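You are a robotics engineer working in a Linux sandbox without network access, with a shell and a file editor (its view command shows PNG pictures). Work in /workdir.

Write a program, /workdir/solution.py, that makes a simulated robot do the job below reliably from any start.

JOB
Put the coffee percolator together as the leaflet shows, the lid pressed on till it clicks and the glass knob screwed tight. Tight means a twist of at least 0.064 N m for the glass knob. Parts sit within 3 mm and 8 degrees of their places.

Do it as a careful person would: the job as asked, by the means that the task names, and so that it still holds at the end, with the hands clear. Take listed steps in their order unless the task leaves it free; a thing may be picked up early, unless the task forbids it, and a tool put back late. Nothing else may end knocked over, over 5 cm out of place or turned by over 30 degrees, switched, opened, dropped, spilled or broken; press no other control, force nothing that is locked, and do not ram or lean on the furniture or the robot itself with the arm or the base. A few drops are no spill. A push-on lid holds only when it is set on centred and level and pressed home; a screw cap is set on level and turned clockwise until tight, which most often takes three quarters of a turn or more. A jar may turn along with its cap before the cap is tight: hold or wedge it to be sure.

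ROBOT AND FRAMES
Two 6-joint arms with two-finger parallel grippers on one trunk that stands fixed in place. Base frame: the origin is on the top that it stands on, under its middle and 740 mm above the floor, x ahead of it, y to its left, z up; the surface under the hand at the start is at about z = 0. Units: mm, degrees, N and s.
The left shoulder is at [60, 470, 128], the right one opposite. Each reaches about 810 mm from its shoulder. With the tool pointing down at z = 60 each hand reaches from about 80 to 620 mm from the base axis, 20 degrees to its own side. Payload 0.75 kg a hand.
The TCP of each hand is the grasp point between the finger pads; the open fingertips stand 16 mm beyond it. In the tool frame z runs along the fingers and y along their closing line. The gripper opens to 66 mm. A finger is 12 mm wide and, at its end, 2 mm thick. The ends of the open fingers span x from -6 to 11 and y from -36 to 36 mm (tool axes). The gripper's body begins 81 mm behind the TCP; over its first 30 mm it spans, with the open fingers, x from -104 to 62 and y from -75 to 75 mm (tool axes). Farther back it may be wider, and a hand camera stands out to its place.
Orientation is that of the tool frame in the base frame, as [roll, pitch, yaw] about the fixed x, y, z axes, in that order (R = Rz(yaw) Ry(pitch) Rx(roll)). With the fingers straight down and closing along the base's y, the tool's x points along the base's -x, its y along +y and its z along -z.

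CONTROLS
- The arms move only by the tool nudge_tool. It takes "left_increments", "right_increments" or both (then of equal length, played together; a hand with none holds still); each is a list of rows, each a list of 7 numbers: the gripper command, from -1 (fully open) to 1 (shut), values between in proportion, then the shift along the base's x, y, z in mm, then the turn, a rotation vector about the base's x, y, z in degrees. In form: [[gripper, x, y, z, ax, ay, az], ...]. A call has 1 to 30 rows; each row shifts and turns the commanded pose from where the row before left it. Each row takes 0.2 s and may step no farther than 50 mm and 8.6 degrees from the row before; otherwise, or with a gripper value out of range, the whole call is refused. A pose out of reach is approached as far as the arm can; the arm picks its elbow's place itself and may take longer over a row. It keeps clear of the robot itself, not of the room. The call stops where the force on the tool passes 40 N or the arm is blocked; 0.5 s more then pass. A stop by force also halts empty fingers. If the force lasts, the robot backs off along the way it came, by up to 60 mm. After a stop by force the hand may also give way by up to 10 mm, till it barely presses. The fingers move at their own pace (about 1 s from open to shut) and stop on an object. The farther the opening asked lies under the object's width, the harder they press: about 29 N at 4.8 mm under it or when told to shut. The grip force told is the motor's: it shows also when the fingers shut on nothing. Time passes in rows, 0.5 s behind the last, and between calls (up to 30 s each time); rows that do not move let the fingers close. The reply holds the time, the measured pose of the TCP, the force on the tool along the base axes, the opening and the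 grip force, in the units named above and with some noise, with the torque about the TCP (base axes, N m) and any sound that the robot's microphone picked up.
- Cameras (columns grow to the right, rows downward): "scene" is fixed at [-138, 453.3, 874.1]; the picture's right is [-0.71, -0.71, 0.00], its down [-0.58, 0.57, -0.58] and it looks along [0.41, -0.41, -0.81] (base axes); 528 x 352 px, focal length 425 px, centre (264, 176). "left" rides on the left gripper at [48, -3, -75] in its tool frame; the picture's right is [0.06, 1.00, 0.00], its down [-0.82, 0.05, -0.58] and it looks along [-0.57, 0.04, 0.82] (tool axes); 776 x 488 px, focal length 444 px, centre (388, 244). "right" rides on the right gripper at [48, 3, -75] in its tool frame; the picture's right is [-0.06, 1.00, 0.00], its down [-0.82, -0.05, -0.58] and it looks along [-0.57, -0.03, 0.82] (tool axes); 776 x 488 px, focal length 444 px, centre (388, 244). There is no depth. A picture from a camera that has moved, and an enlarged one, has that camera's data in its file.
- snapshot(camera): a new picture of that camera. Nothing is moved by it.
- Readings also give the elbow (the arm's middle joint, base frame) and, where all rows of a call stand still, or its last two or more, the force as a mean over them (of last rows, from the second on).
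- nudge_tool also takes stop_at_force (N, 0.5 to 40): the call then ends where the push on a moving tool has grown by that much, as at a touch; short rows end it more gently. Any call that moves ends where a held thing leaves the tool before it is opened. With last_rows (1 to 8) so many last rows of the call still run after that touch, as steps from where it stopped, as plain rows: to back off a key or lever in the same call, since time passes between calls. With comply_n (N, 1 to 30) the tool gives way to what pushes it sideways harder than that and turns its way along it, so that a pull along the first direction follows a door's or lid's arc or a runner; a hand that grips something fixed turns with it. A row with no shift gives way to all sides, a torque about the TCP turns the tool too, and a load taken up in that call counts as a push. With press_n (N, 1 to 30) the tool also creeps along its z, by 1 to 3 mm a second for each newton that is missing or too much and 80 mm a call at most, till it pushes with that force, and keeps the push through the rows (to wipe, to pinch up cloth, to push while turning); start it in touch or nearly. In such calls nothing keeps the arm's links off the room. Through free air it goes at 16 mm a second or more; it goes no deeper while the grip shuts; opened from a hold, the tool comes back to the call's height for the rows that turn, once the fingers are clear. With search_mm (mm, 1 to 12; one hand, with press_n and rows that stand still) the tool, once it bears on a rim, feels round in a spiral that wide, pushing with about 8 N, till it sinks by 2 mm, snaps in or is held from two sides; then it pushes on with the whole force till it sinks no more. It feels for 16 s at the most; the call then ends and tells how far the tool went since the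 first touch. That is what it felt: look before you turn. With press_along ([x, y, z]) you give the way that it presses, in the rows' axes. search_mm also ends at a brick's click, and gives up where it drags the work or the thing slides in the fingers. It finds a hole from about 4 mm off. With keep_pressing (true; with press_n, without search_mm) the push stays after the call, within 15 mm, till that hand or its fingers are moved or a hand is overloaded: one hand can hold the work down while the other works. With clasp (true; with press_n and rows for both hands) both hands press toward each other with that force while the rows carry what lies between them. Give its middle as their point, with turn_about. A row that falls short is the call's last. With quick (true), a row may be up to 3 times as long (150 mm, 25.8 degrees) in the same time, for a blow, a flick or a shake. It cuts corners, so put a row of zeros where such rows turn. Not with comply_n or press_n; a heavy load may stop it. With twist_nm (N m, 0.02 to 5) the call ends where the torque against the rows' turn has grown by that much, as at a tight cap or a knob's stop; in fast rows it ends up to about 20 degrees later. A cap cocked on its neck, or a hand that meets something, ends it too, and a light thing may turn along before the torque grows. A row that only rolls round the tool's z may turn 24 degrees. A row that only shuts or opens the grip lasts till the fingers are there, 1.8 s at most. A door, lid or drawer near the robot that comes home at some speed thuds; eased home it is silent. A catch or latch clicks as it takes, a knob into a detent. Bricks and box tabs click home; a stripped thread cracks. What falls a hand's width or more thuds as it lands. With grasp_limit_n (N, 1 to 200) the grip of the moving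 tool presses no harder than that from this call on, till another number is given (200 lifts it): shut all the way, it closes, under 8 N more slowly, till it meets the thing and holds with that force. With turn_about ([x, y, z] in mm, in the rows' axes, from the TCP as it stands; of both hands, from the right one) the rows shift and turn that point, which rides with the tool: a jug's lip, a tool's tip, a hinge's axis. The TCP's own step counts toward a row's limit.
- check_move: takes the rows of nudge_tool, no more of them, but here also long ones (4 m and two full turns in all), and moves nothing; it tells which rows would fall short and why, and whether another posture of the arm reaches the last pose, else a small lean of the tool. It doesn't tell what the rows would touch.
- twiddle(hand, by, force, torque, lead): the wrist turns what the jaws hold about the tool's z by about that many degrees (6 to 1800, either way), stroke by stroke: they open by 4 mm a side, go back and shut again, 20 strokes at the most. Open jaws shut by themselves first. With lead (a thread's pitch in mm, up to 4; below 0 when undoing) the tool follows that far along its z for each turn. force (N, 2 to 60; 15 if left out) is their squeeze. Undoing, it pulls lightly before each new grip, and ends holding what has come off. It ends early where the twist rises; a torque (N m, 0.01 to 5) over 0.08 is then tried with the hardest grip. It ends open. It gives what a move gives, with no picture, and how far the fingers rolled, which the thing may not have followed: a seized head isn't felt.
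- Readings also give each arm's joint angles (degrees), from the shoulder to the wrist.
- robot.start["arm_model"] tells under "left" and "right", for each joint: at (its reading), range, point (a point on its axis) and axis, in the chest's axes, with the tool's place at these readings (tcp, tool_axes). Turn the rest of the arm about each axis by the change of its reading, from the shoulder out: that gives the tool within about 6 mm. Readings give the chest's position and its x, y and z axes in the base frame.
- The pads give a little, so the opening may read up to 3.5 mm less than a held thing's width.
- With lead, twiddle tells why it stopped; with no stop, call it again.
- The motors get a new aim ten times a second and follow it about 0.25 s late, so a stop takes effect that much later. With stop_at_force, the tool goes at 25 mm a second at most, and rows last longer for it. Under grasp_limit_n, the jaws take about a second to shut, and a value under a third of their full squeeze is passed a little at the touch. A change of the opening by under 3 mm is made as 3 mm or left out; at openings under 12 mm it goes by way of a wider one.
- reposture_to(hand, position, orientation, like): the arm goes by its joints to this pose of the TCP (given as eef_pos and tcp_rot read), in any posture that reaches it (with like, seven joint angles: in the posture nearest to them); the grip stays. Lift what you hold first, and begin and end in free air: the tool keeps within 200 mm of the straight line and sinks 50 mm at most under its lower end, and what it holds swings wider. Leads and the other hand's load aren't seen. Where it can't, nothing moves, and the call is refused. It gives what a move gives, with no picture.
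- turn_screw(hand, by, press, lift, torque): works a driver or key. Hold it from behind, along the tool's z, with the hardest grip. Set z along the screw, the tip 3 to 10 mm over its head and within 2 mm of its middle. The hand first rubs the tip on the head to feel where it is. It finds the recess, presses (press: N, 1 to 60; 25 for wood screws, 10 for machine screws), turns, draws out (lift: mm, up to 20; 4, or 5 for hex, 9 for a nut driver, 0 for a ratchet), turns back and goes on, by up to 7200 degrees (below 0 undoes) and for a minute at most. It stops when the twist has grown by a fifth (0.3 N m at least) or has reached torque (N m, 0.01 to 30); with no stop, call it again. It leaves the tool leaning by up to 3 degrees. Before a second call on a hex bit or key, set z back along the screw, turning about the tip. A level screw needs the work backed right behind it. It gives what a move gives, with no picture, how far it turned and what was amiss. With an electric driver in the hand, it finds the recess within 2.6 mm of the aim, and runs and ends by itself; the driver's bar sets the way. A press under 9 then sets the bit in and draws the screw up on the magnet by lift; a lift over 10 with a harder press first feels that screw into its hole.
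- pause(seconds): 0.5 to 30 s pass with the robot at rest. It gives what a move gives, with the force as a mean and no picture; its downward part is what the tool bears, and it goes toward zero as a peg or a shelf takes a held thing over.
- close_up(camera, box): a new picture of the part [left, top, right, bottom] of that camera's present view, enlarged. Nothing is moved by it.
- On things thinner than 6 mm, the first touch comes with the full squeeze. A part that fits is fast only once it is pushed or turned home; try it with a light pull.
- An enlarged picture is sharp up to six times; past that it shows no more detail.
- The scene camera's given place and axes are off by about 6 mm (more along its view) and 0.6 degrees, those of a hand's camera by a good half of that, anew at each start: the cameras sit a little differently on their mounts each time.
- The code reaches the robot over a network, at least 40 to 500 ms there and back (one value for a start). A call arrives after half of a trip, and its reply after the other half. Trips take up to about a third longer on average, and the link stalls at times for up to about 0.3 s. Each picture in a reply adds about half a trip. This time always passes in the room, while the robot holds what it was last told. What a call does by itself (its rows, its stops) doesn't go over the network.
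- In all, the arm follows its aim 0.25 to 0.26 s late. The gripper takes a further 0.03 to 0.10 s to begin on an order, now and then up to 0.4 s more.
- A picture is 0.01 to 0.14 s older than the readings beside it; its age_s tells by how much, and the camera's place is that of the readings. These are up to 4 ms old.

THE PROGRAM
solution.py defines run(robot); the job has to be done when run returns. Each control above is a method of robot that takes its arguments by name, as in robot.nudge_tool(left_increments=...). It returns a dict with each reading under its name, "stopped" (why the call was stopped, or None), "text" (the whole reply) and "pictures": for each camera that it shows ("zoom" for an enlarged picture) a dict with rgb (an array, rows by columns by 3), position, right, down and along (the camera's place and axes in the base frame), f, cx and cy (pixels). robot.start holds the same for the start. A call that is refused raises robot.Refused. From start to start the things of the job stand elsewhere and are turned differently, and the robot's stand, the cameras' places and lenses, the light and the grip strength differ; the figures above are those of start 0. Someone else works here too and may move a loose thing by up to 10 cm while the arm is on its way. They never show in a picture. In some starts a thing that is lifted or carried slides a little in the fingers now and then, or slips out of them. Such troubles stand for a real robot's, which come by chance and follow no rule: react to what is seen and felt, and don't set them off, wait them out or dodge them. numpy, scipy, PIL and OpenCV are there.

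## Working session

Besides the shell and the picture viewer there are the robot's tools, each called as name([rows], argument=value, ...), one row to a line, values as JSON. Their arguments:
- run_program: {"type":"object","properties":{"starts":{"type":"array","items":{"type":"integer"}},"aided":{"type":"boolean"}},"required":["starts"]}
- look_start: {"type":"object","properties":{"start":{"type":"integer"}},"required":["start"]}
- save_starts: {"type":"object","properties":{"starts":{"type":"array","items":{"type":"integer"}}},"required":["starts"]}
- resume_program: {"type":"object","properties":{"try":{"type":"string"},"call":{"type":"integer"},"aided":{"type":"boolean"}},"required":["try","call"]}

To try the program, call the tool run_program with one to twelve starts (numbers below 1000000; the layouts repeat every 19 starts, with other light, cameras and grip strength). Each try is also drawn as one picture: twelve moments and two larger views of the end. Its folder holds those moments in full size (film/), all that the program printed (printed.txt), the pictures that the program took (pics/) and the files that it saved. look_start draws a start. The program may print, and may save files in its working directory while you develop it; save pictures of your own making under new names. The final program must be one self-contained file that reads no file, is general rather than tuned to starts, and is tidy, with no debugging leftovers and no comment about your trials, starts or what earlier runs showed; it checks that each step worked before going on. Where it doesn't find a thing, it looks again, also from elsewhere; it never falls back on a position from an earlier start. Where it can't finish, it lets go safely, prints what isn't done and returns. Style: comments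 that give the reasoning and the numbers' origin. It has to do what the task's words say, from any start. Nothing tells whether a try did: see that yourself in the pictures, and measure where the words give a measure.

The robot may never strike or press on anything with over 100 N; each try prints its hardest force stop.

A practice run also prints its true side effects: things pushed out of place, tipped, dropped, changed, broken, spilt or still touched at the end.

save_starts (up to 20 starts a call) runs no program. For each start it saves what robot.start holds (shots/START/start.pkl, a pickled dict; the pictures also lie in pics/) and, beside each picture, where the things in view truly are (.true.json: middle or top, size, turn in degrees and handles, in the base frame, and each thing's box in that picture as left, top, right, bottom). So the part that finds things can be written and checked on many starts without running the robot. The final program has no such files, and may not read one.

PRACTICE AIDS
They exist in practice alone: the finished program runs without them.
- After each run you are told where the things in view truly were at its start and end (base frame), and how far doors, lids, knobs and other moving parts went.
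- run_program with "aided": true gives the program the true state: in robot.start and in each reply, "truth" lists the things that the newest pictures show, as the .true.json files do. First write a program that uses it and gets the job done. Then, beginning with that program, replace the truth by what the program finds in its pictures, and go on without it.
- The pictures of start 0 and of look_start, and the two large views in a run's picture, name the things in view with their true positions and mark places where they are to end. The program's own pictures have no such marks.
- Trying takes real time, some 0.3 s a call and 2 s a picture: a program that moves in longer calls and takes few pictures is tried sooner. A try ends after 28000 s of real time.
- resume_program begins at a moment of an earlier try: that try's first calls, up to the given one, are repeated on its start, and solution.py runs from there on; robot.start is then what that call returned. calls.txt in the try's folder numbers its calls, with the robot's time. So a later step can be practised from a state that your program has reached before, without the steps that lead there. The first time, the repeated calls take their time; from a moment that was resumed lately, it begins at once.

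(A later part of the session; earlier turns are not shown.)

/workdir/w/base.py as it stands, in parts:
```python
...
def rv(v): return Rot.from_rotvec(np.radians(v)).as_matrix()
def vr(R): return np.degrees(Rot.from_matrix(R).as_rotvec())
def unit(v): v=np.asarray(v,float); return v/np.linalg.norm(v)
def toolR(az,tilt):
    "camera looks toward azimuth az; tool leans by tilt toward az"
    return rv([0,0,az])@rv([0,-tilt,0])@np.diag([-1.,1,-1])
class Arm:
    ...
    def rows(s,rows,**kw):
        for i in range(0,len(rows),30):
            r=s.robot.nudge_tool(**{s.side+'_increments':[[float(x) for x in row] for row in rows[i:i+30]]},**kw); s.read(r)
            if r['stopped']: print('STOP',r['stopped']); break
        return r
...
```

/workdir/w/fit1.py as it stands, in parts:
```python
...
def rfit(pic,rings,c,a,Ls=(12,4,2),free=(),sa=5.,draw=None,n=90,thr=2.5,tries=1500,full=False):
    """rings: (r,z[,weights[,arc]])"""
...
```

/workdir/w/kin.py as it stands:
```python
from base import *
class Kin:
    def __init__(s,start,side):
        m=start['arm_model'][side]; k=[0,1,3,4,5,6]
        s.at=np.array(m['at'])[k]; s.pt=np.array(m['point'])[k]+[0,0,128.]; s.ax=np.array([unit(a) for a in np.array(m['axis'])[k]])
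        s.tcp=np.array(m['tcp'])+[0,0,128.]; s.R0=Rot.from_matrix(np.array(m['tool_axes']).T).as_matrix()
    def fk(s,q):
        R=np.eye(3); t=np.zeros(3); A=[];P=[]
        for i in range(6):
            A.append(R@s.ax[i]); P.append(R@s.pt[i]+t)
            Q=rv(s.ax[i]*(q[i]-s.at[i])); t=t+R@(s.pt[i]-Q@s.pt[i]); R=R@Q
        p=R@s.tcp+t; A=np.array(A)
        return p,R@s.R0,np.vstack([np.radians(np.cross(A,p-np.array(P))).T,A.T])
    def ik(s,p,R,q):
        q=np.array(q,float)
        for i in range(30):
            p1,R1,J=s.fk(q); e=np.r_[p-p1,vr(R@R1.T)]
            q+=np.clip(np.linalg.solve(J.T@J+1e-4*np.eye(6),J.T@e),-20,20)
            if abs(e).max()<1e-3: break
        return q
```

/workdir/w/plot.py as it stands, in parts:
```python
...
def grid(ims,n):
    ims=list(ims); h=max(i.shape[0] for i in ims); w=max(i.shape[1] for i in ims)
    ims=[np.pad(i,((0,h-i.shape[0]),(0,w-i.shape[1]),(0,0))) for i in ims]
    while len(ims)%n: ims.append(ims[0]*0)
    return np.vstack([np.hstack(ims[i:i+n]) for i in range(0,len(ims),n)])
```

View /workdir/w/a.png

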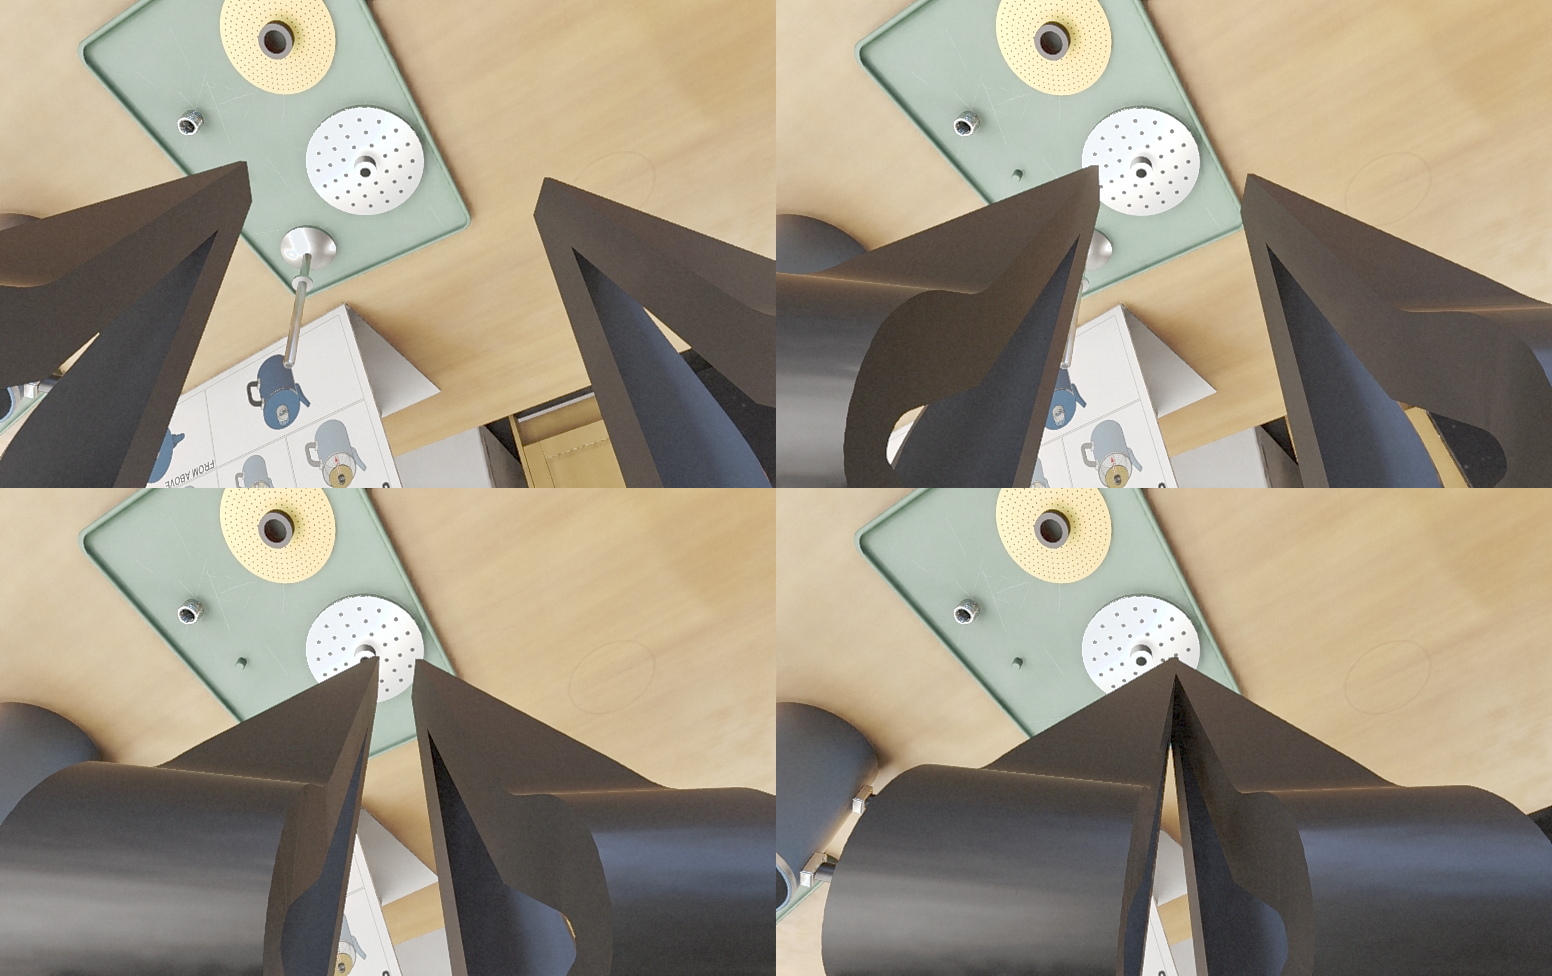

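```bash
cd /workdir; cat > w/arm0.py <<'E'
class Arm2:
    K6=[0,1,3,4,5,6]
    def __init__(s,robot,side):
        s.robot=robot; s.side=side; s.K=Kin(robot.start,side); s.grip=-1
        s.sh=np.array([60,470 if side=='left' else -470,0.])
        s.read(robot.start); s.aim=s.q.copy()
        s.b=np.zeros(6); s.d=np.array([.45,.7,.5,.15,.12,.4]); s.P=np.array([np.diag([1,(.5*d)**2]) for d in s.d]); s.log=[]
    def read(s,r):
        k=s.side+'_'; s.r=r
        s.p=np.array(r[k+'eef_pos']); s.R=Rot.from_euler('xyz',r[k+'tcp_rot'],degrees=True).as_matrix()
        s.q=s.K.ik(s.p,s.R,np.array(r[k+'joint angles'])[s.K6]); s.w=r[k+'gripper_width']; s.F=np.array(r[k+'wrist_force'])
    def follow(s,qs,still=0,**kw):
        for i in range(0,len(qs),28):
            q0=s.q.copy(); prev=s.q; lead=np.clip(s.aim-s.q+s.b,-s.d,s.d); p,R,_=s.K.fk(s.aim); rows=[]
            for q in qs[i:i+28]:
                lead=np.clip(lead+30*(q-prev),-s.d,s.d); last=q-prev; prev=q; s.aim=q-s.b+lead
                p2,R2,_=s.K.fk(s.aim); rows.append([s.grip,*(p2-p),*vr(R2@R.T)]); p,R=p2,R2
            r=s.robot.nudge_tool(**{s.side+'_increments':[[float(v) for v in x] for x in rows]+[[s.grip,0,0,0,0,0,0]]*still},**kw); s.read(r)
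            if r['stopped']: print('STOP',r['stopped']); s.aim=s.q.copy(); return r
            mv=s.q-q0
            for j in range(6):
                s.P[j]+=np.diag([(.01*abs(mv).max())**2+.02**2,(.002*abs(mv).max())**2])
                u=lead[j]/s.d[j]; e=s.q[j]-s.aim[j]-(s.b[j]-u*s.d[j])
                if abs(u)>.99 and (mv[j]*u>.12 or e*u<0):
                    H=np.array([1,-u]); G=s.P[j]@H/(H@s.P[j]@H+.1**2); s.b[j]+=G[0]*e; s.d[j]=max(.03,s.d[j]+G[1]*e); s.P[j]-=np.outer(G,H@s.P[j])
        return r
    def post(s,p,turn,tilt):
        d=p-s.sh; az=np.degrees(np.arctan2(d[1],d[0])); R=toolR(az+turn,tilt); sg=1 if s.side=='right' else -1
        q=np.array([sg*az,0,100,0,70,-sg*turn]); q=s.K.ik(p,toolR(az+turn,0) if np.hypot(*d[:2])<450 else toolR(az+turn,tilt/2),q)
        q=s.K.ik(p,R,q); return q
    def ok(s,q): return -52<q[1]<65 and 35<q[2]<170 and abs(q[3])<80 and 12<q[4]<122 and abs(q[5])<172
    def travel(s,q,mm=30,deg=6):
        p,R,_=s.K.fk(q); n=int(max(abs(q-s.q).max()/deg,np.linalg.norm(p-s.p)/mm)*1.5)+1
        t=np.arange(1,n+1)/n; t=t*t*(3-2*t); return s.follow([s.q+(q-s.q)*x for x in t])
    def line(s,p,R=None,mm=15,deg=4,**kw):
        R=s.R if R is None else R; w=vr(R@s.R.T); n=int(max(np.linalg.norm(p-s.p)/mm,np.linalg.norm(w)/deg))+1; q=s.q; qs=[]
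        for t in np.arange(1,n+1)/n: q=s.K.ik(s.p+(p-s.p)*t,rv(w*t)@s.R,q); qs.append(q)
        return s.follow(qs,**kw)
    def snap(s): return s.robot.snapshot(camera=s.side)['pictures'][s.side]
    def zoom(s,box): return s.robot.close_up(camera=s.side,box=[float(b) for b in box])['pictures']['zoom']
E
(cat w/base.py; tail -n +2 w/kin.py; cat w/arm0.py) > solution.py; cat >> solution.py <<'E'
def run(robot):
    arms={k:Arm2(robot,k) for k in ('left','right')}
    T={t['name']:t for t in robot.start['truth']}
    out=[]; rng=np.random.default_rng(1); tr={}
    for side,A in arms.items():
        sg=1 if side=='left' else -1
        A.travel(A.post(np.array([200,300*sg,250.]),0,0))
    for side,A in arms.items():
        sg=1 if side=='left' else -1
        def shot(tag):
            r=robot.snapshot(camera=side); tr.update({t['name']:t for t in r['truth']})
            out.append((side,tag,A.p.copy(),A.R.copy(),A.q.copy(),r['pictures'][side],A.w))
        for p,turn,tilt in (([115,235*sg,250],75*sg,-10),([230,235*sg,250],55*sg,-15),([180,120*sg,250],0,-5),([230,330*sg,250],-50*sg,-15)):
            q=A.post(np.array(p,float),turn,tilt); print(q); A.travel(q); shot('over')
        names=['percolator pot']+(['mesh filter','water spreader','coil spring','pump stem'] if side=='left' else ['coffee basket','percolator lid','glass knob'])
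        for nm in names:
            if nm not in tr: continue
            c=np.array(tr[nm]['centre']); c[2]=tr[nm]['foot_top_z'][1]; k=0
            for it in range(300):
                turn=rng.uniform(-165,165); tilt=rng.uniform(-30,30); d=c-A.sh; az=np.degrees(np.arctan2(d[1],d[0]))+turn
                R=toolR(az,tilt); ray=R@unit([-.42,0,.9]); cam=R@np.array([48,0,-75.])
                z=rng.uniform(190,230); dist=(z+cam[2]-c[2])/-ray[2]; p=c-ray*dist-cam
                d=p-A.sh; turn=az-np.degrees(np.arctan2(d[1],d[0]))
                q=A.post(p,turn,tilt)
                if not A.ok(q) or np.linalg.norm(A.K.fk(q)[0]-p)>1 or np.hypot(*d[:2])<200 or p[0]>c[0]+30 or p[0]<90 or (p[0]>300 and abs(az)<60): continue
                A.travel(A.K.ik(A.p*[1,1,0]+[0,0,235],A.R,A.q)) if A.ok(A.K.ik(A.p*[1,1,0]+[0,0,235],A.R,A.q)) and A.p[2]<215 else 0
                A.travel(q); shot(nm); k+=1
                if k==(7 if nm=='percolator pot' else 4): break
        # precision of small moves
        p0=np.array([220,20*sg,190.]); q=A.post(p0,0,20); A.travel(q); R=A.R.copy()
        for k in range(8):
            p=p0+rng.normal(size=3)*2-[0,0,k*2]; es=[]
            for it in range(3): A.line(p,R); es.append(A.p-p)
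            print(np.ravel(es))
        print(A.b,A.d)
        A.travel(A.post(np.array([200,300*sg,250.]),0,0))
    pickle.dump((tr,out),open('exp.pkl','wb'))
E
```

```text
(no output)
```

run_program(starts=[3,8,13,16], aided=true)

```text
start 3: the program crashed; ended at 51 s after 25 calls; force stops 0; side effects: none; picture: runs/006_start3/film.png
truly, at the start (base frame, mm): percolator pot middle [189.0, 12.0, 68.0], turned 23.0 degrees; pump stem middle [278.0, 207.0, 73.0], turned -90.0 degrees; coil spring middle [132.0, 195.0, 13.0], turned 25.0 degrees; coffee basket middle [98.0, -175.0, 26.0], turned -94.0 degrees; mesh filter middle [115.0, 267.0, 13.0], turned 171.0 degrees; water spreader middle [228.0, 295.0, 15.0], turned -90.0 degrees; percolator lid middle [228.0, -180.0, 21.0], turned -80.0 degrees; glass knob middle [154.0, -333.0, 16.0], turned 143.0 degrees; percolator leaflet middle [465.0, 143.0, 133.0], turned -87.0 degrees; pump tray middle [193.0, 257.0, 7.0], turned -90.0 degrees; basket tray middle [169.0, -212.0, 6.0], turned -94.0 degrees
truly, at the end (base frame, mm): percolator pot middle [189.0, 12.0, 68.0], turned 23.0 degrees; pump stem middle [278.0, 207.0, 73.0], turned -90.0 degrees; coil spring middle [132.0, 195.0, 13.0], turned 25.0 degrees; coffee basket middle [98.0, -175.0, 26.0], turned -94.0 degrees; mesh filter middle [115.0, 267.0, 13.0], turned 171.0 degrees; water spreader middle [228.0, 295.0, 15.0], turned -90.0 degrees; percolator lid middle [228.0, -180.0, 21.0], turned -80.0 degrees; glass knob middle [154.0, -333.0, 16.0], turned 143.0 degrees; basket tray middle [169.0, -212.0, 6.0], turned -94.0 degrees; percolator leaflet middle [465.0, 143.0, 133.0], turned -87.0 degrees; pump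 tray middle [193.0, 257.0, 7.0], turned -90.0 degrees
[ 69.18 -20.05 106.91   9.33  96.94  68.13]
[ 46.56  -6.96  95.08  11.27 101.96  48.76]
[ 71.08   5.66  78.93   0.   100.45  -0.04]
[ 48.38 -19.33 107.02 -10.11 103.55 -42.55]
Traceback (most recent call last):
  File "solution.py", line 123, in run
    A.travel(q); shot(nm); k+=1
    ~~~~~~~~^^^
  File "solution.py", line 90, in travel
    t=np.arange(1,n+1)/n; t=t*t*(3-2*t); return s.follow([s.q+(q-s.q)*x for x in t])
                                                ~~~~~~~~^^^^^^^^^^^^^^^^^^^^^^^^^^^^
  File "solution.py", line 74, in follow
    r=s.robot.nudge_tool(**{s.side+'_increments':[[float(v) for v in x] for x in rows]+[[s.grip,0,0,0,0,0,0]]*still},**kw); s.read(r)
Refused: row 4 steps farther than a row can; nothing moved

start 8: the program crashed; ended at 186 s after 68 calls; force stops 0; side effects: none; picture: runs/006_start8/film.png
truly, at the start (base frame, mm): percolator pot middle [308.0, -41.0, 68.0], turned 50.0 degrees; pump stem middle [387.0, 159.0, 73.0], turned -93.0 degrees; coil spring middle [317.0, 167.0, 13.0], turned -150.0 degrees; coffee basket middle [197.0, -264.0, 26.0], turned -169.0 degrees; mesh filter middle [231.0, 248.0, 13.0], turned -93.0 degrees; water spreader middle [341.0, 249.0, 15.0], turned -93.0 degrees; percolator lid middle [338.0, -277.0, 21.0], turned -86.0 degrees; glass knob middle [261.0, -393.0, 18.0], turned 7.0 degrees; pump tray middle [304.0, 212.0, 7.0], turned -93.0 degrees; percolator leaflet middle [568.0, 57.0, 133.0], turned -91.0 degrees; basket tray middle [276.0, -281.0, 6.0], turned -86.0 degrees
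truly, at the end (base frame, mm): percolator pot middle [308.0, -41.0, 68.0], turned 50.0 degrees; pump stem middle [387.0, 159.0, 73.0], turned -93.0 degrees; coil spring middle [317.0, 167.0, 13.0], turned -150.0 degrees; coffee basket middle [197.0, -264.0, 26.0], turned -169.0 degrees; mesh filter middle [231.0, 248.0, 13.0], turned -93.0 degrees; water spreader middle [341.0, 249.0, 15.0], turned -93.0 degrees; percolator lid middle [338.0, -277.0, 21.0], turned -86.0 degrees; glass knob middle [261.0, -393.0, 18.0], turned 7.0 degrees; pump tray middle [304.0, 212.0, 7.0], turned -93.0 degrees; basket tray middle [276.0, -281.0, 6.0], turned -86.0 degrees; percolator leaflet middle [568.0, 57.0, 133.0], turned -91.0 degrees
[ 69.18 -20.05 106.9    9.34  96.95  68.14]
[ 46.56  -6.96  95.07  11.27 101.97  48.77]
[ 71.08   5.65  78.94  -0.   100.45  -0.04]
[ 48.37 -19.35 107.03 -10.11 103.56 -42.55]
Traceback (most recent call last):
  File "solution.py", line 123, in run
    A.travel(q); shot(nm); k+=1
    ~~~~~~~~^^^
  File "solution.py", line 90, in travel
    t=np.arange(1,n+1)/n; t=t*t*(3-2*t); return s.follow([s.q+(q-s.q)*x for x in t])
                                                ~~~~~~~~^^^^^^^^^^^^^^^^^^^^^^^^^^^^
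  File "solution.py", line 74, in follow
    r=s.robot.nudge_tool(**{s.side+'_increments':[[float(v) for v in x] for x in rows]+[[s.grip,0,0,0,0,0,0]]*still},**kw); s.read(r)
Refused: row 2 steps farther than a row can; nothing moved

start 13: the program crashed; ended at 50 s after 25 calls; force stops 0; side effects: none; picture: runs/006_start13/film.png
truly, at the start (base frame, mm): percolator pot middle [230.0, 22.0, 68.0], turned 26.0 degrees; pump stem middle [330.0, 190.0, 73.0], turned -90.0 degrees; coil spring middle [208.0, 198.0, 13.0], turned -76.0 degrees; coffee basket middle [160.0, -223.0, 26.0], turned 93.0 degrees; mesh filter middle [170.0, 272.0, 13.0], turned -90.0 degrees; water spreader middle [280.0, 278.0, 15.0], turned -90.0 degrees; percolator lid middle [306.0, -226.0, 21.0], turned -103.0 degrees; glass knob middle [283.0, -335.0, 18.0], turned -166.0 degrees; pump tray middle [245.0, 240.0, 7.0], turned -90.0 degrees; percolator leaflet middle [531.0, 76.0, 133.0], turned -86.0 degrees; basket tray middle [245.0, -213.0, 6.0], turned -103.0 degrees
truly, at the end (base frame, mm): percolator pot middle [230.0, 22.0, 68.0], turned 26.0 degrees; pump stem middle [330.0, 190.0, 73.0], turned -90.0 degrees; coil spring middle [208.0, 198.0, 13.0], turned -76.0 degrees; coffee basket middle [160.0, -223.0, 26.0], turned 93.0 degrees; mesh filter middle [170.0, 272.0, 13.0], turned -90.0 degrees; water spreader middle [280.0, 278.0, 15.0], turned -90.0 degrees; percolator lid middle [306.0, -226.0, 21.0], turned -103.0 degrees; glass knob middle [283.0, -335.0, 18.0], turned -166.0 degrees; basket tray middle [245.0, -213.0, 6.0], turned -103.0 degrees; pump tray middle [245.0, 240.0, 7.0], turned -90.0 degrees; percolator leaflet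 middle [531.0, 76.0, 133.0], turned -86.0 degrees
[ 69.19 -20.07 106.91   9.34  96.96  68.15]
[ 46.56  -6.97  95.07  11.27 101.97  48.77]
[ 71.07   5.66  78.92   0.   100.46  -0.05]
[ 48.36 -19.33 107.01 -10.11 103.56 -42.56]
Traceback (most recent call last):
  File "solution.py", line 123, in run
    A.travel(q); shot(nm); k+=1
    ~~~~~~~~^^^
  File "solution.py", line 90, in travel
    t=np.arange(1,n+1)/n; t=t*t*(3-2*t); return s.follow([s.q+(q-s.q)*x for x in t])
                                                ~~~~~~~~^^^^^^^^^^^^^^^^^^^^^^^^^^^^
  File "solution.py", line 74, in follow
    r=s.robot.nudge_tool(**{s.side+'_increments':[[float(v) for v in x] for x in rows]+[[s.grip,0,0,0,0,0,0]]*still},**kw); s.read(r)
Refused: row 4 steps farther than a row can; nothing moved

start 16: the program crashed; ended at 56 s after 25 calls; force stops 0; side effects: none; picture: runs/006_start16/film.png
truly, at the start (base frame, mm): percolator pot middle [227.0, 14.0, 68.0], turned -151.0 degrees; pump stem middle [326.0, 198.0, 73.0], turned -98.0 degrees; coil spring middle [158.0, 203.0, 13.0], turned -102.0 degrees; coffee basket middle [141.0, -232.0, 26.0], turned 32.0 degrees; mesh filter middle [178.0, 301.0, 13.0], turned -98.0 degrees; water spreader middle [288.0, 292.0, 15.0], turned -98.0 degrees; percolator lid middle [276.0, -214.0, 21.0], turned -91.0 degrees; pump tray middle [248.0, 259.0, 7.0], turned -98.0 degrees; percolator leaflet middle [535.0, 42.0, 133.0], turned -84.0 degrees; basket tray middle [214.0, -213.0, 6.0], turned -91.0 degrees
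truly, at the end (base frame, mm): percolator pot middle [227.0, 14.0, 68.0], turned -151.0 degrees; pump stem middle [326.0, 198.0, 73.0], turned -98.0 degrees; coil spring middle [158.0, 203.0, 13.0], turned -102.0 degrees; coffee basket middle [141.0, -232.0, 26.0], turned 32.0 degrees; mesh filter middle [178.0, 301.0, 13.0], turned -98.0 degrees; water spreader middle [288.0, 292.0, 15.0], turned -98.0 degrees; percolator lid middle [276.0, -214.0, 21.0], turned -91.0 degrees; glass knob middle [199.0, -339.0, 16.0], turned 34.0 degrees; basket tray middle [214.0, -213.0, 6.0], turned -91.0 degrees; pump tray middle [248.0, 259.0, 7.0], turned -98.0 degrees; percolator leaflet middle [535.0, 42.0, 133.0], turned -84.0 degrees
[ 69.19 -20.05 106.91   9.34  96.95  68.14]
[ 46.56  -6.97  95.08  11.27 101.97  48.77]
[ 71.07   5.64  78.95   0.   100.46  -0.04]
[ 48.36 -19.35 107.03 -10.11 103.56 -42.56]
Traceback (most recent call last):
  File "solution.py", line 123, in run
    A.travel(q); shot(nm); k+=1
    ~~~~~~~~^^^
  File "solution.py", line 90, in travel
    t=np.arange(1,n+1)/n; t=t*t*(3-2*t); return s.follow([s.q+(q-s.q)*x for x in t])
                                                ~~~~~~~~^^^^^^^^^^^^^^^^^^^^^^^^^^^^
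  File "solution.py", line 74, in follow
    r=s.robot.nudge_tool(**{s.side+'_increments':[[float(v) for v in x] for x in rows]+[[s.grip,0,0,0,0,0,0]]*still},**kw); s.read(r)
Refused: row 4 steps farther than a row can; nothing moved
```

```bash
cd /workdir; cat > w/kin2.py <<'E'
TOOL0=np.array([[0,0,1.],[0,1,0],[-1,0,0]])
AX=np.eye(3)[[2,1,1,0,1,0]]
class Kin:
    def __init__(s,start,side):
        m=start['arm_model'][side]; pt=np.array(m['point'])
        s.sh=pt[1]+np.round(start['chest position']); up=pt[3]-pt[1]
        s.U=np.linalg.norm(up); s.Fo=np.linalg.norm(pt[5]-pt[3]); s.H=np.linalg.norm(m['tcp']-pt[5])
        s.crank=90-m['at'][1]-np.degrees(np.arcsin(up[2]/s.U)); c=np.radians(s.crank)
        s.links=np.array([[0,0,0],[s.U*np.sin(c),0,s.U*np.cos(c)],[0,0,0],[s.Fo,0,0],[0,0,0],[s.H,0,0]])
    def fk(s,q):
        R=np.eye(3); p=s.sh; A=[];P=[]
        for ax,an,l in zip(AX,q-np.array([0,0,90,0,0,0]),s.links):
            A.append(R@ax); P.append(p); R=R@rv(ax*an); p=p+R@l
        return p,R@TOOL0,(np.array(A),np.array(P))
    def ik(s,p,R,q=None):
        w=p-s.H*R[:,2]-s.sh; r=np.hypot(*w[:2]); d=np.linalg.norm(w)
        lift=np.arctan2(w[2],r)+np.arccos(np.clip((s.U**2+d*d-s.Fo**2)/(2*s.U*d),-1,1))
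        fore=np.degrees(np.arctan2(w[2]-s.U*np.sin(lift),r-s.U*np.cos(lift))); base=np.degrees(np.arctan2(w[1],w[0]))
        a=Rot.from_matrix((rv([0,0,base])@rv([0,-fore,0])).T@R@TOOL0.T).as_euler('XYX',degrees=True)
        q1=90-s.crank-np.degrees(lift)
        return np.array([base,q1,90-q1-fore,*a])
E
python3 - <<'E'
s=open('w/arm0.py').read()
s=s.replace("s.q=s.K.ik(s.p,s.R,np.array(r[k+'joint angles'])[s.K6])","s.q=s.K.ik(s.p,s.R)")
a=s.index("    def post"); b=s.index("    def ok")
s=s[:a]+"""    def post(s,p,turn,tilt):
        d=p-s.sh; return s.K.ik(p,toolR(np.degrees(np.arctan2(d[1],d[0]))+turn,tilt))
"""+s[b:]
s=s.replace("n=int(max(abs(q-s.q).max()/deg,np.linalg.norm(p-s.p)/mm)*1.5)+1","F=[s.K.fk(s.q+(q-s.q)*t) for t in np.linspace(0,1,11)]; n=int(15*max(max(np.linalg.norm(a[0]-b[0])/mm,np.linalg.norm(vr(a[1]@b[1].T))/deg) for a,b in zip(F,F[1:])))+1")
open('w/arm0.py','w').write(s)
t=open('solution.py').read(); t=t[t.index('def run(robot)'):]
open('solution.py','w').write(open('w/base.py').read()+open('w/kin2.py').read()+s+t)
E
python3 - <<'E'
import pickle
exec(open('solution.py').read())
st=pickle.load(open('shots/0/start.pkl','rb'))
for nm,pic,z,r in pickle.load(open('runs/003_start0/survey.pkl','rb'))[3::6]:
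    for side in ['left','right']:
        K=Kin(st,side); p=np.array(r[side+'_eef_pos']); R=Rot.from_euler('xyz',r[side+'_tcp_rot'],degrees=True).as_matrix(); q=K.ik(p,R)
        print(q,r[side+'_joint angles'],K.fk(q)[0]-p,vr(K.fk(q)[1]@R.T),K.U,K.Fo,K.H,K.crank)
E
```

```text
[-10.1  -14.07 148.85 -57.56  45.85 111.72] [10.1, -14.1, 0.0, 148.8, 57.5, 45.8, -111.6] [-0.  0. -0.] [-0.  0. -0.] 305.8779495158158 299.91622163530934 199.7501939923964 11.232770958096708
[ 61.86  27.56  43.74   0.05 109.87  61.27] [61.9, 27.5, 0.0, 43.9, 0.1, 109.8, 61.2] [ 0. -0. -0.] [-0.  0. -0.] 305.89772800725405 299.93467622133994 199.75132039613655 11.229551824125778
[-35.52 -12.19  96.83  -0.13  95.75  -4.83] [35.5, -12.2, 0.0, 96.8, 0.2, 95.8, 4.8] [-0.  0.  0.] [-0.  0. -0.] 305.8779495158158 299.91622163530934 199.7501939923964 11.232770958096708
[ 73.67  39.47  25.03   0.65 125.49   2.8 ] [73.7, 39.6, 0.0, 24.8, 0.6, 125.7, 2.7] [-0.  0.  0.] [ 0. -0. -0.] 305.89772800725405 299.93467622133994 199.75132039613655 11.229551824125778
[-35.51 -12.17  96.8   -0.13  95.77  -4.82] [35.5, -12.2, 0.0, 96.8, 0.2, 95.8, 4.8] [-0.  0.  0.] [-0.  0.  0.] 305.8779495158158 299.91622163530934 199.7501939923964 11.232770958096708
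[106.22 -14.83 147.62 -29.44  71.94 141.3 ] [106.1, -14.9, 0.0, 147.6, -29.4, 71.9, 141.2] [-0.  0. -0.] [ 0.  0. -0.] 305.89772800725405 299.93467622133994 199.75132039613655 11.229551824125778
```

run_program(starts=[3,8,13], aided=true)

```text
start 3: the program ran to its end; ended at 446 s after 206 calls; force stops 0; side effects: none; picture: runs/007_start3/film.png
truly, at the start (base frame, mm): percolator pot middle [189.0, 12.0, 68.0], turned 23.0 degrees; pump stem middle [278.0, 207.0, 73.0], turned -90.0 degrees; coil spring middle [132.0, 195.0, 13.0], turned 25.0 degrees; coffee basket middle [98.0, -175.0, 26.0], turned -94.0 degrees; mesh filter middle [115.0, 267.0, 13.0], turned 171.0 degrees; water spreader middle [228.0, 295.0, 15.0], turned -90.0 degrees; percolator lid middle [228.0, -180.0, 21.0], turned -80.0 degrees; glass knob middle [154.0, -333.0, 16.0], turned 143.0 degrees; percolator leaflet middle [465.0, 143.0, 133.0], turned -87.0 degrees; pump tray middle [193.0, 257.0, 7.0], turned -90.0 degrees; basket tray middle [169.0, -212.0, 6.0], turned -94.0 degrees
truly, at the end (base frame, mm): percolator pot middle [189.0, 12.0, 68.0], turned 23.0 degrees; pump stem middle [278.0, 207.0, 73.0], turned -90.0 degrees; coil spring middle [132.0, 195.0, 13.0], turned 25.0 degrees; coffee basket middle [98.0, -175.0, 26.0], turned -94.0 degrees; mesh filter middle [115.0, 267.0, 13.0], turned 171.0 degrees; water spreader middle [228.0, 295.0, 15.0], turned -90.0 degrees; percolator lid middle [228.0, -180.0, 21.0], turned -80.0 degrees; glass knob middle [154.0, -333.0, 16.0], turned 143.0 degrees; pump tray middle [193.0, 257.0, 7.0], turned -90.0 degrees; basket tray middle [169.0, -212.0, 6.0], turned -94.0 degrees; percolator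 leaflet middle [465.0, 143.0, 133.0], turned -87.0 degrees
[-69.2  -20.05 106.92  -9.29  96.92 -68.19]
[-46.57  -6.97  95.09 -11.24 101.92 -48.81]
[-71.08   5.64  78.96  -0.   100.4   -0.  ]
[-48.35 -19.34 107.04  10.08 103.51  42.52]
[ 0.7   0.4   0.32 -0.8  -0.6   0.62 -1.1  -0.7   0.62]
[-1.22 -1.59 -0.9   0.48  0.61 -2.1  -0.02 -0.19 -0.6 ]
[ 0.94 -0.39  0.54  0.84 -0.19  0.44 -0.16  0.61  0.24]
[ 0.45  0.09  1.34  0.05  0.39 -0.66 -0.15  0.79 -0.76]
[ 0.1  -0.31 -0.55  0.9   0.19 -0.95  0.2  -0.21 -1.05]
[-0.21  0.29 -1.09 -0.91 -0.21 -0.69 -1.11  0.29 -0.89]
[-0.39  1.08  0.84  0.71  0.48  1.04 -0.29  0.18 -0.36]
[-0.44  0.85 -0.26  0.86 -0.65  0.64  0.06 -0.45  0.84]
[ 0.41  0.51  0.34 -1.04  0.16  0.69] [0.38 0.57 0.36 0.06 0.12 0.41]
[ 69.2  -20.06 106.91   9.29  96.94  68.2 ]
[ 46.57  -6.98  95.08  11.24 101.94  48.82]
[ 71.08   5.64  78.95  -0.   100.41  -0.  ]
[ 48.35 -19.35 107.03 -10.08 103.53 -42.52]
[-0.56  0.87  0.58 -0.26  0.67 -0.42  0.34 -1.33 -0.42]
[ 1.24 -0.14 -0.34  0.34  0.46 -0.34 -0.36  0.46 -2.84]
[ 0.02  0.24 -2.61 -0.58 -0.96 -1.31  0.12  0.34 -0.81]
[-0.92 -1.12 -0.1  -0.42 -0.42  0.1   0.08 -0.02  0.4 ]
[ 0.51  0.9  -0.38 -0.29  0.5  -0.68 -0.49 -0.5  -0.98]
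[-0.14 -0.59 -0.89 -0.44 -0.19 -0.99  0.66 -0.69 -1.19]
[ 0.23  0.86 -0.16  0.33  0.76  0.04  0.23 -0.04  0.04]
[-0.87 -1.08  0.04 -0.97  0.52  0.14  0.43 -0.28 -1.06]
[-0.52  0.27 -0.35  1.49  1.09 -1.33] [0.39 0.55 0.4  0.06 0.08 0.14]

start 8: the program ran to its end; ended at 500 s after 206 calls; force stops 0; side effects: none; picture: runs/007_start8/film.png
truly, at the start (base frame, mm): percolator pot middle [308.0, -41.0, 68.0], turned 50.0 degrees; pump stem middle [387.0, 159.0, 73.0], turned -93.0 degrees; coil spring middle [317.0, 167.0, 13.0], turned -150.0 degrees; coffee basket middle [197.0, -264.0, 26.0], turned -169.0 degrees; mesh filter middle [231.0, 248.0, 13.0], turned -93.0 degrees; water spreader middle [341.0, 249.0, 15.0], turned -93.0 degrees; percolator lid middle [338.0, -277.0, 21.0], turned -86.0 degrees; glass knob middle [261.0, -393.0, 18.0], turned 7.0 degrees; pump tray middle [304.0, 212.0, 7.0], turned -93.0 degrees; percolator leaflet middle [568.0, 57.0, 133.0], turned -91.0 degrees; basket tray middle [276.0, -281.0, 6.0], turned -86.0 degrees
truly, at the end (base frame, mm): percolator pot middle [308.0, -41.0, 68.0], turned 50.0 degrees; pump stem middle [387.0, 159.0, 73.0], turned -93.0 degrees; coil spring middle [317.0, 167.0, 13.0], turned -150.0 degrees; coffee basket middle [197.0, -264.0, 26.0], turned -169.0 degrees; mesh filter middle [231.0, 248.0, 13.0], turned -93.0 degrees; water spreader middle [341.0, 249.0, 15.0], turned -93.0 degrees; percolator lid middle [338.0, -277.0, 21.0], turned -86.0 degrees; glass knob middle [261.0, -393.0, 18.0], turned 7.0 degrees; basket tray middle [276.0, -281.0, 6.0], turned -86.0 degrees; pump tray middle [304.0, 212.0, 7.0], turned -93.0 degrees
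[-69.2  -20.06 106.92  -9.29  96.93 -68.2 ]
[-46.57  -6.98  95.09 -11.24 101.93 -48.82]
[-71.08   5.64  78.96  -0.   100.4   -0.  ]
[-48.35 -19.35 107.03  10.08 103.52  42.52]
[-0.92 -0.74  4.53  0.98  0.16  2.63 -1.12 -0.34  0.23]
[-0.99 -0.64 -0.98  0.31  0.46 -2.28 -0.39  0.66 -1.68]
[ 0.05 -0.52  2.72 -0.15 -0.42  1.72  0.45  0.28  0.02]
[-1.68  0.83 -0.52  0.72  0.23  0.88  0.82 -0.07  0.98]
[-0.74 -1.2  -2.37 -0.24 -0.9  -3.57  0.66 -1.3  -2.07]
[ 0.64 -0.84 -0.77  0.04  0.46 -1.47  0.94  0.76  0.53]
[-1.75 -0.55  2.65  1.05  0.45  0.65  0.75  1.15 -0.65]
[ 1.03 -0.63 -0.96  0.73 -0.13 -0.46 -0.47 -0.13 -0.86]
[ 0.51  0.54 -0.22 -1.28  0.91  1.  ] [0.37 0.56 0.48 0.07 0.2  0.23]
[ 69.2  -20.06 106.91   9.29  96.93  68.19]
[ 46.57  -6.98  95.09  11.24 101.93  48.82]
[ 71.08   5.64  78.96   0.   100.4    0.  ]
[ 48.35 -19.35 107.03 -10.08 103.52 -42.52]
[ 1.02 -2.2  -1.35 -1.98 -0.5   0.05  1.52  0.7   0.65]
[-1.5  -0.4  -2.27 -0.2   0.1   1.93 -0.4   1.2   2.43]
[-0.13  1.32 -0.47  0.67  0.32 -1.87  0.17  0.32 -1.97]
[ 1.03  0.9  -1.23  1.03  0.6  -2.63  0.03  1.2  -4.63]
[-0.07  0.02  0.66  0.23  0.52  0.66 -1.27 -0.78 -1.04]
[-0.52 -0.48 -3.33  0.58  0.02 -0.13  0.18  0.22 -2.53]
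[ 1.75 -0.81 -1.86 -0.25 -0.11 -2.06 -0.25  0.29  1.34]
[ 1.47  0.54  1.72  0.17  0.14  0.92 -1.03 -0.76 -1.78]
[-0.62  0.2   0.49  1.41  0.46 -1.29] [0.39 0.49 0.58 0.12 0.16 0.22]

start 13: the program ran to its end; ended at 401 s after 196 calls; force stops 0; side effects: none; picture: runs/007_start13/film.png
truly, at the start (base frame, mm): percolator pot middle [230.0, 22.0, 68.0], turned 26.0 degrees; pump stem middle [330.0, 190.0, 73.0], turned -90.0 degrees; coil spring middle [208.0, 198.0, 13.0], turned -76.0 degrees; coffee basket middle [160.0, -223.0, 26.0], turned 93.0 degrees; mesh filter middle [170.0, 272.0, 13.0], turned -90.0 degrees; water spreader middle [280.0, 278.0, 15.0], turned -90.0 degrees; percolator lid middle [306.0, -226.0, 21.0], turned -103.0 degrees; glass knob middle [283.0, -335.0, 18.0], turned -166.0 degrees; pump tray middle [245.0, 240.0, 7.0], turned -90.0 degrees; percolator leaflet middle [531.0, 76.0, 133.0], turned -86.0 degrees; basket tray middle [245.0, -213.0, 6.0], turned -103.0 degrees
truly, at the end (base frame, mm): percolator pot middle [230.0, 22.0, 68.0], turned 26.0 degrees; pump stem middle [330.0, 190.0, 73.0], turned -90.0 degrees; coil spring middle [208.0, 198.0, 13.0], turned -76.0 degrees; coffee basket middle [160.0, -223.0, 26.0], turned 93.0 degrees; mesh filter middle [170.0, 272.0, 13.0], turned -90.0 degrees; water spreader middle [280.0, 278.0, 15.0], turned -90.0 degrees; percolator lid middle [306.0, -226.0, 21.0], turned -103.0 degrees; glass knob middle [283.0, -335.0, 18.0], turned -166.0 degrees; pump tray middle [245.0, 240.0, 7.0], turned -90.0 degrees; basket tray middle [245.0, -213.0, 6.0], turned -103.0 degrees; percolator leaflet middle [531.0, 76.0, 133.0], turned -86.0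 degrees
[-69.2  -20.06 106.89  -9.29  96.95 -68.2 ]
[-46.57  -6.97  95.06 -11.24 101.95 -48.82]
[-71.08   5.65  78.92   0.   100.43   0.  ]
[-48.36 -19.34 107.    10.08 103.54  42.52]
[-0.12  2.71 -4.52 -1.32  1.31 -1.62 -2.82 -0.89  1.08]
[-3.3  -0.07 -0.03 -2.3   0.03 -2.03  0.2   1.43 -1.43]
[-0.07 -0.34  1.67 -0.37  0.66  0.37  0.33  1.06 -1.93]
[ 0.17 -0.45  1.25 -0.63  1.75 -1.05 -0.13  0.35 -1.35]
[-0.17  0.47  1.1   0.23 -0.13  0.   -0.17  1.07 -1.3 ]
[ 0.1   0.8  -0.88  0.1  -0.2   0.92 -0.4   0.    0.02]
[ 0.68 -0.89  1.6   0.48 -0.49  1.6  -0.32 -0.59 -0.  ]
[-1.06 -0.39 -2.36 -0.46  0.61 -2.66  0.34 -0.09  2.04]
[ 0.27  0.09  1.04 -0.88 -0.12  0.63] [0.28 0.66 0.36 0.07 0.07 0.17]
[ 69.2  -20.04 106.9    9.29  96.93  68.19]
[ 46.57  -6.96  95.07  11.24 101.93  48.82]
[ 71.08   5.66  78.94  -0.   100.4   -0.  ]
[ 48.35 -19.33 107.02 -10.08 103.52 -42.52]
[ 0.69  0.15 -1.93  1.59 -1.45 -1.03 -0.61 -0.85 -1.33]
[-0.17 -0.65 -1.47  0.53  1.25  2.43 -0.27  0.55 -0.97]
[-0.24 -1.21 -0.71  0.66 -1.31 -0.81 -1.14 -1.31 -0.31]
[ 0.08  0.19 -0.6  -0.62  1.09 -0.4  -0.12  0.09 -0.5 ]
[-0.36  0.66  0.18 -1.26 -0.84 -0.62 -0.56 -0.44 -0.62]
[-0.98 -0.14  0.3   0.12 -0.44 -0.8   0.22  0.56 -1.1 ]
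[ 0.45  0.11 -0.04 -1.35  0.11  0.46  0.55  0.51  0.66]
[ 0.89  0.01 -0.12 -0.01 -1.39 -0.12 -0.01 -0.19 -0.12]
[-0.35  0.06 -0.13  1.5   1.17 -1.17] [0.31 0.64 0.45 0.12 0.1  0.35]
```

```bash
cd /workdir; cat > w/e7.py <<'E'
import sys; sys.path.insert(0,'w')
from fit1 import *
from plot import *
ims=[]
for st in (3,8,13):
    tr,o=pickle.load(open(f'runs/007_start{st}/exp.pkl','rb'))
    ov=[x for x in o if x[1]=='over']
    for i in (0,1,4,5): ims.append(cv2.resize(ov[i][5]['rgb'][...,::-1],None,fx=.5,fy=.5,interpolation=cv2.INTER_AREA))
cv2.imwrite('w/b.png',grid(ims,4))
o={x[0]:x for x in pickle.load(open('runs/003_start0/survey.pkl','rb'))}
ims=[]
def go(nm,rings,c,a,free,Ls=(14,8,3,2),k=2,sa=5,n0=1):
    pic=o[nm][k]; d=pic['rgb'].copy(); a=unit([*np.radians(a),1])
    c,a,rr,fr,sd=rfit(pic,rings[:n0],c,a,Ls=(25,8,3),sa=sa)
    c,a,rr,fr,sd=rfit(pic,rings,c,a,Ls=Ls,free=free,draw=d,tries=20000,sa=sa)
    print(nm,c,np.degrees(a[:2]),np.array([r[:2] for r in rr]).ravel(),fr,round(sd,2)); ims.append(d[::-1,::-1,::-1])
go('basket',[[44,42],[41.5,42],[4.5,42],[41.5,2,None,(-1,0.3)]],[168.4,-169,2.5],[-1.5,-.6],[(1,0),(2,0),(2,1),(3,1)],n0=2)
go('basket2',[[44,42],[41.5,42],[4.5,42],[44,0,None,(1,0.3)]],[172,-163,6],[-2,-.9],[(1,0),(2,0),(2,1),(3,1)],n0=2)
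go('pot2',[[55,135,-B],[52.7,135,B],[26,3,None,(-1,0)],[27.5,7],[30,7]],[200,30,0],[-1.4,0],[(1,0),(2,0),(3,0),(3,1),(4,0),(4,1)],n0=2)
go('lid2',[[58,10,None,(1,-.3)],[18,31.6],[13.3,31.6],[58,7.5,None,(1,.2)],[18,18,None,(1,.2)]],[310,-214,7],[-2,-1],[(1,1),(2,1),(3,1),(4,1)],n0=3)
go('stem',[[25,3,None,(1,-.5)],[25,0,None,(1,.3)],[9,46],[9,44,None,(1,.3)],[3,135]],[354,196,5],[-1.5,-1.5],[(1,1),(2,0),(2,1),(3,1),(4,1)],sa=.5)
go('knob2',[[18,10,None,(1,-.5)],[18,6,None,(1,.3)],[12.7,6],[16,10,None,(1,.3)]],[174,-334,1],[-2,-.6],[(1,1),(2,0),(2,1),(3,0)],sa=2)
cv2.imwrite('w/a.png',grid(ims,2))
E
python3 w/e7.py
```

```text
basket [ 168.89 -169.17    5.55] [-1.71 -1.11] [44.   42.   44.   42.    4.45 41.05 41.5   2.94] [1.   1.   1.   0.84] 0.18
basket2 [ 167.78 -172.01    9.69] [-2.04 -0.81] [44.   42.   44.   42.    4.47 41.02 44.   -0.07] [1.   1.   0.79 0.92] 0.18
pot2 [201.59  35.65   3.04] [-1.64 -1.69] [ 55.   135.    52.86 135.    26.     3.    28.07   7.5   28.07   7.5 ] [1. 1. 1. 1. 1.] 0.29
lid2 [ 303.06 -215.88   12.46] [-2.06 -0.39] [58.   10.   18.   31.56 13.3  31.56 58.    7.46 18.   16.56] [1.   0.97 1.   0.95 1.  ] 0.18
stem [353.78 194.91   6.46] [-1.09 -1.61] [ 25.     3.    25.     2.98   8.52  49.9    9.    50.25   3.   132.87] [1.   1.   0.9  0.97 0.96] 0.28
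knob2 [ 184.21 -332.7   -12.57] [-0.05 -0.93] [18.  10.  18.  10.  18.  10.  12.1 10. ] [0.98 1.   0.99 0.  ] 0.26
```

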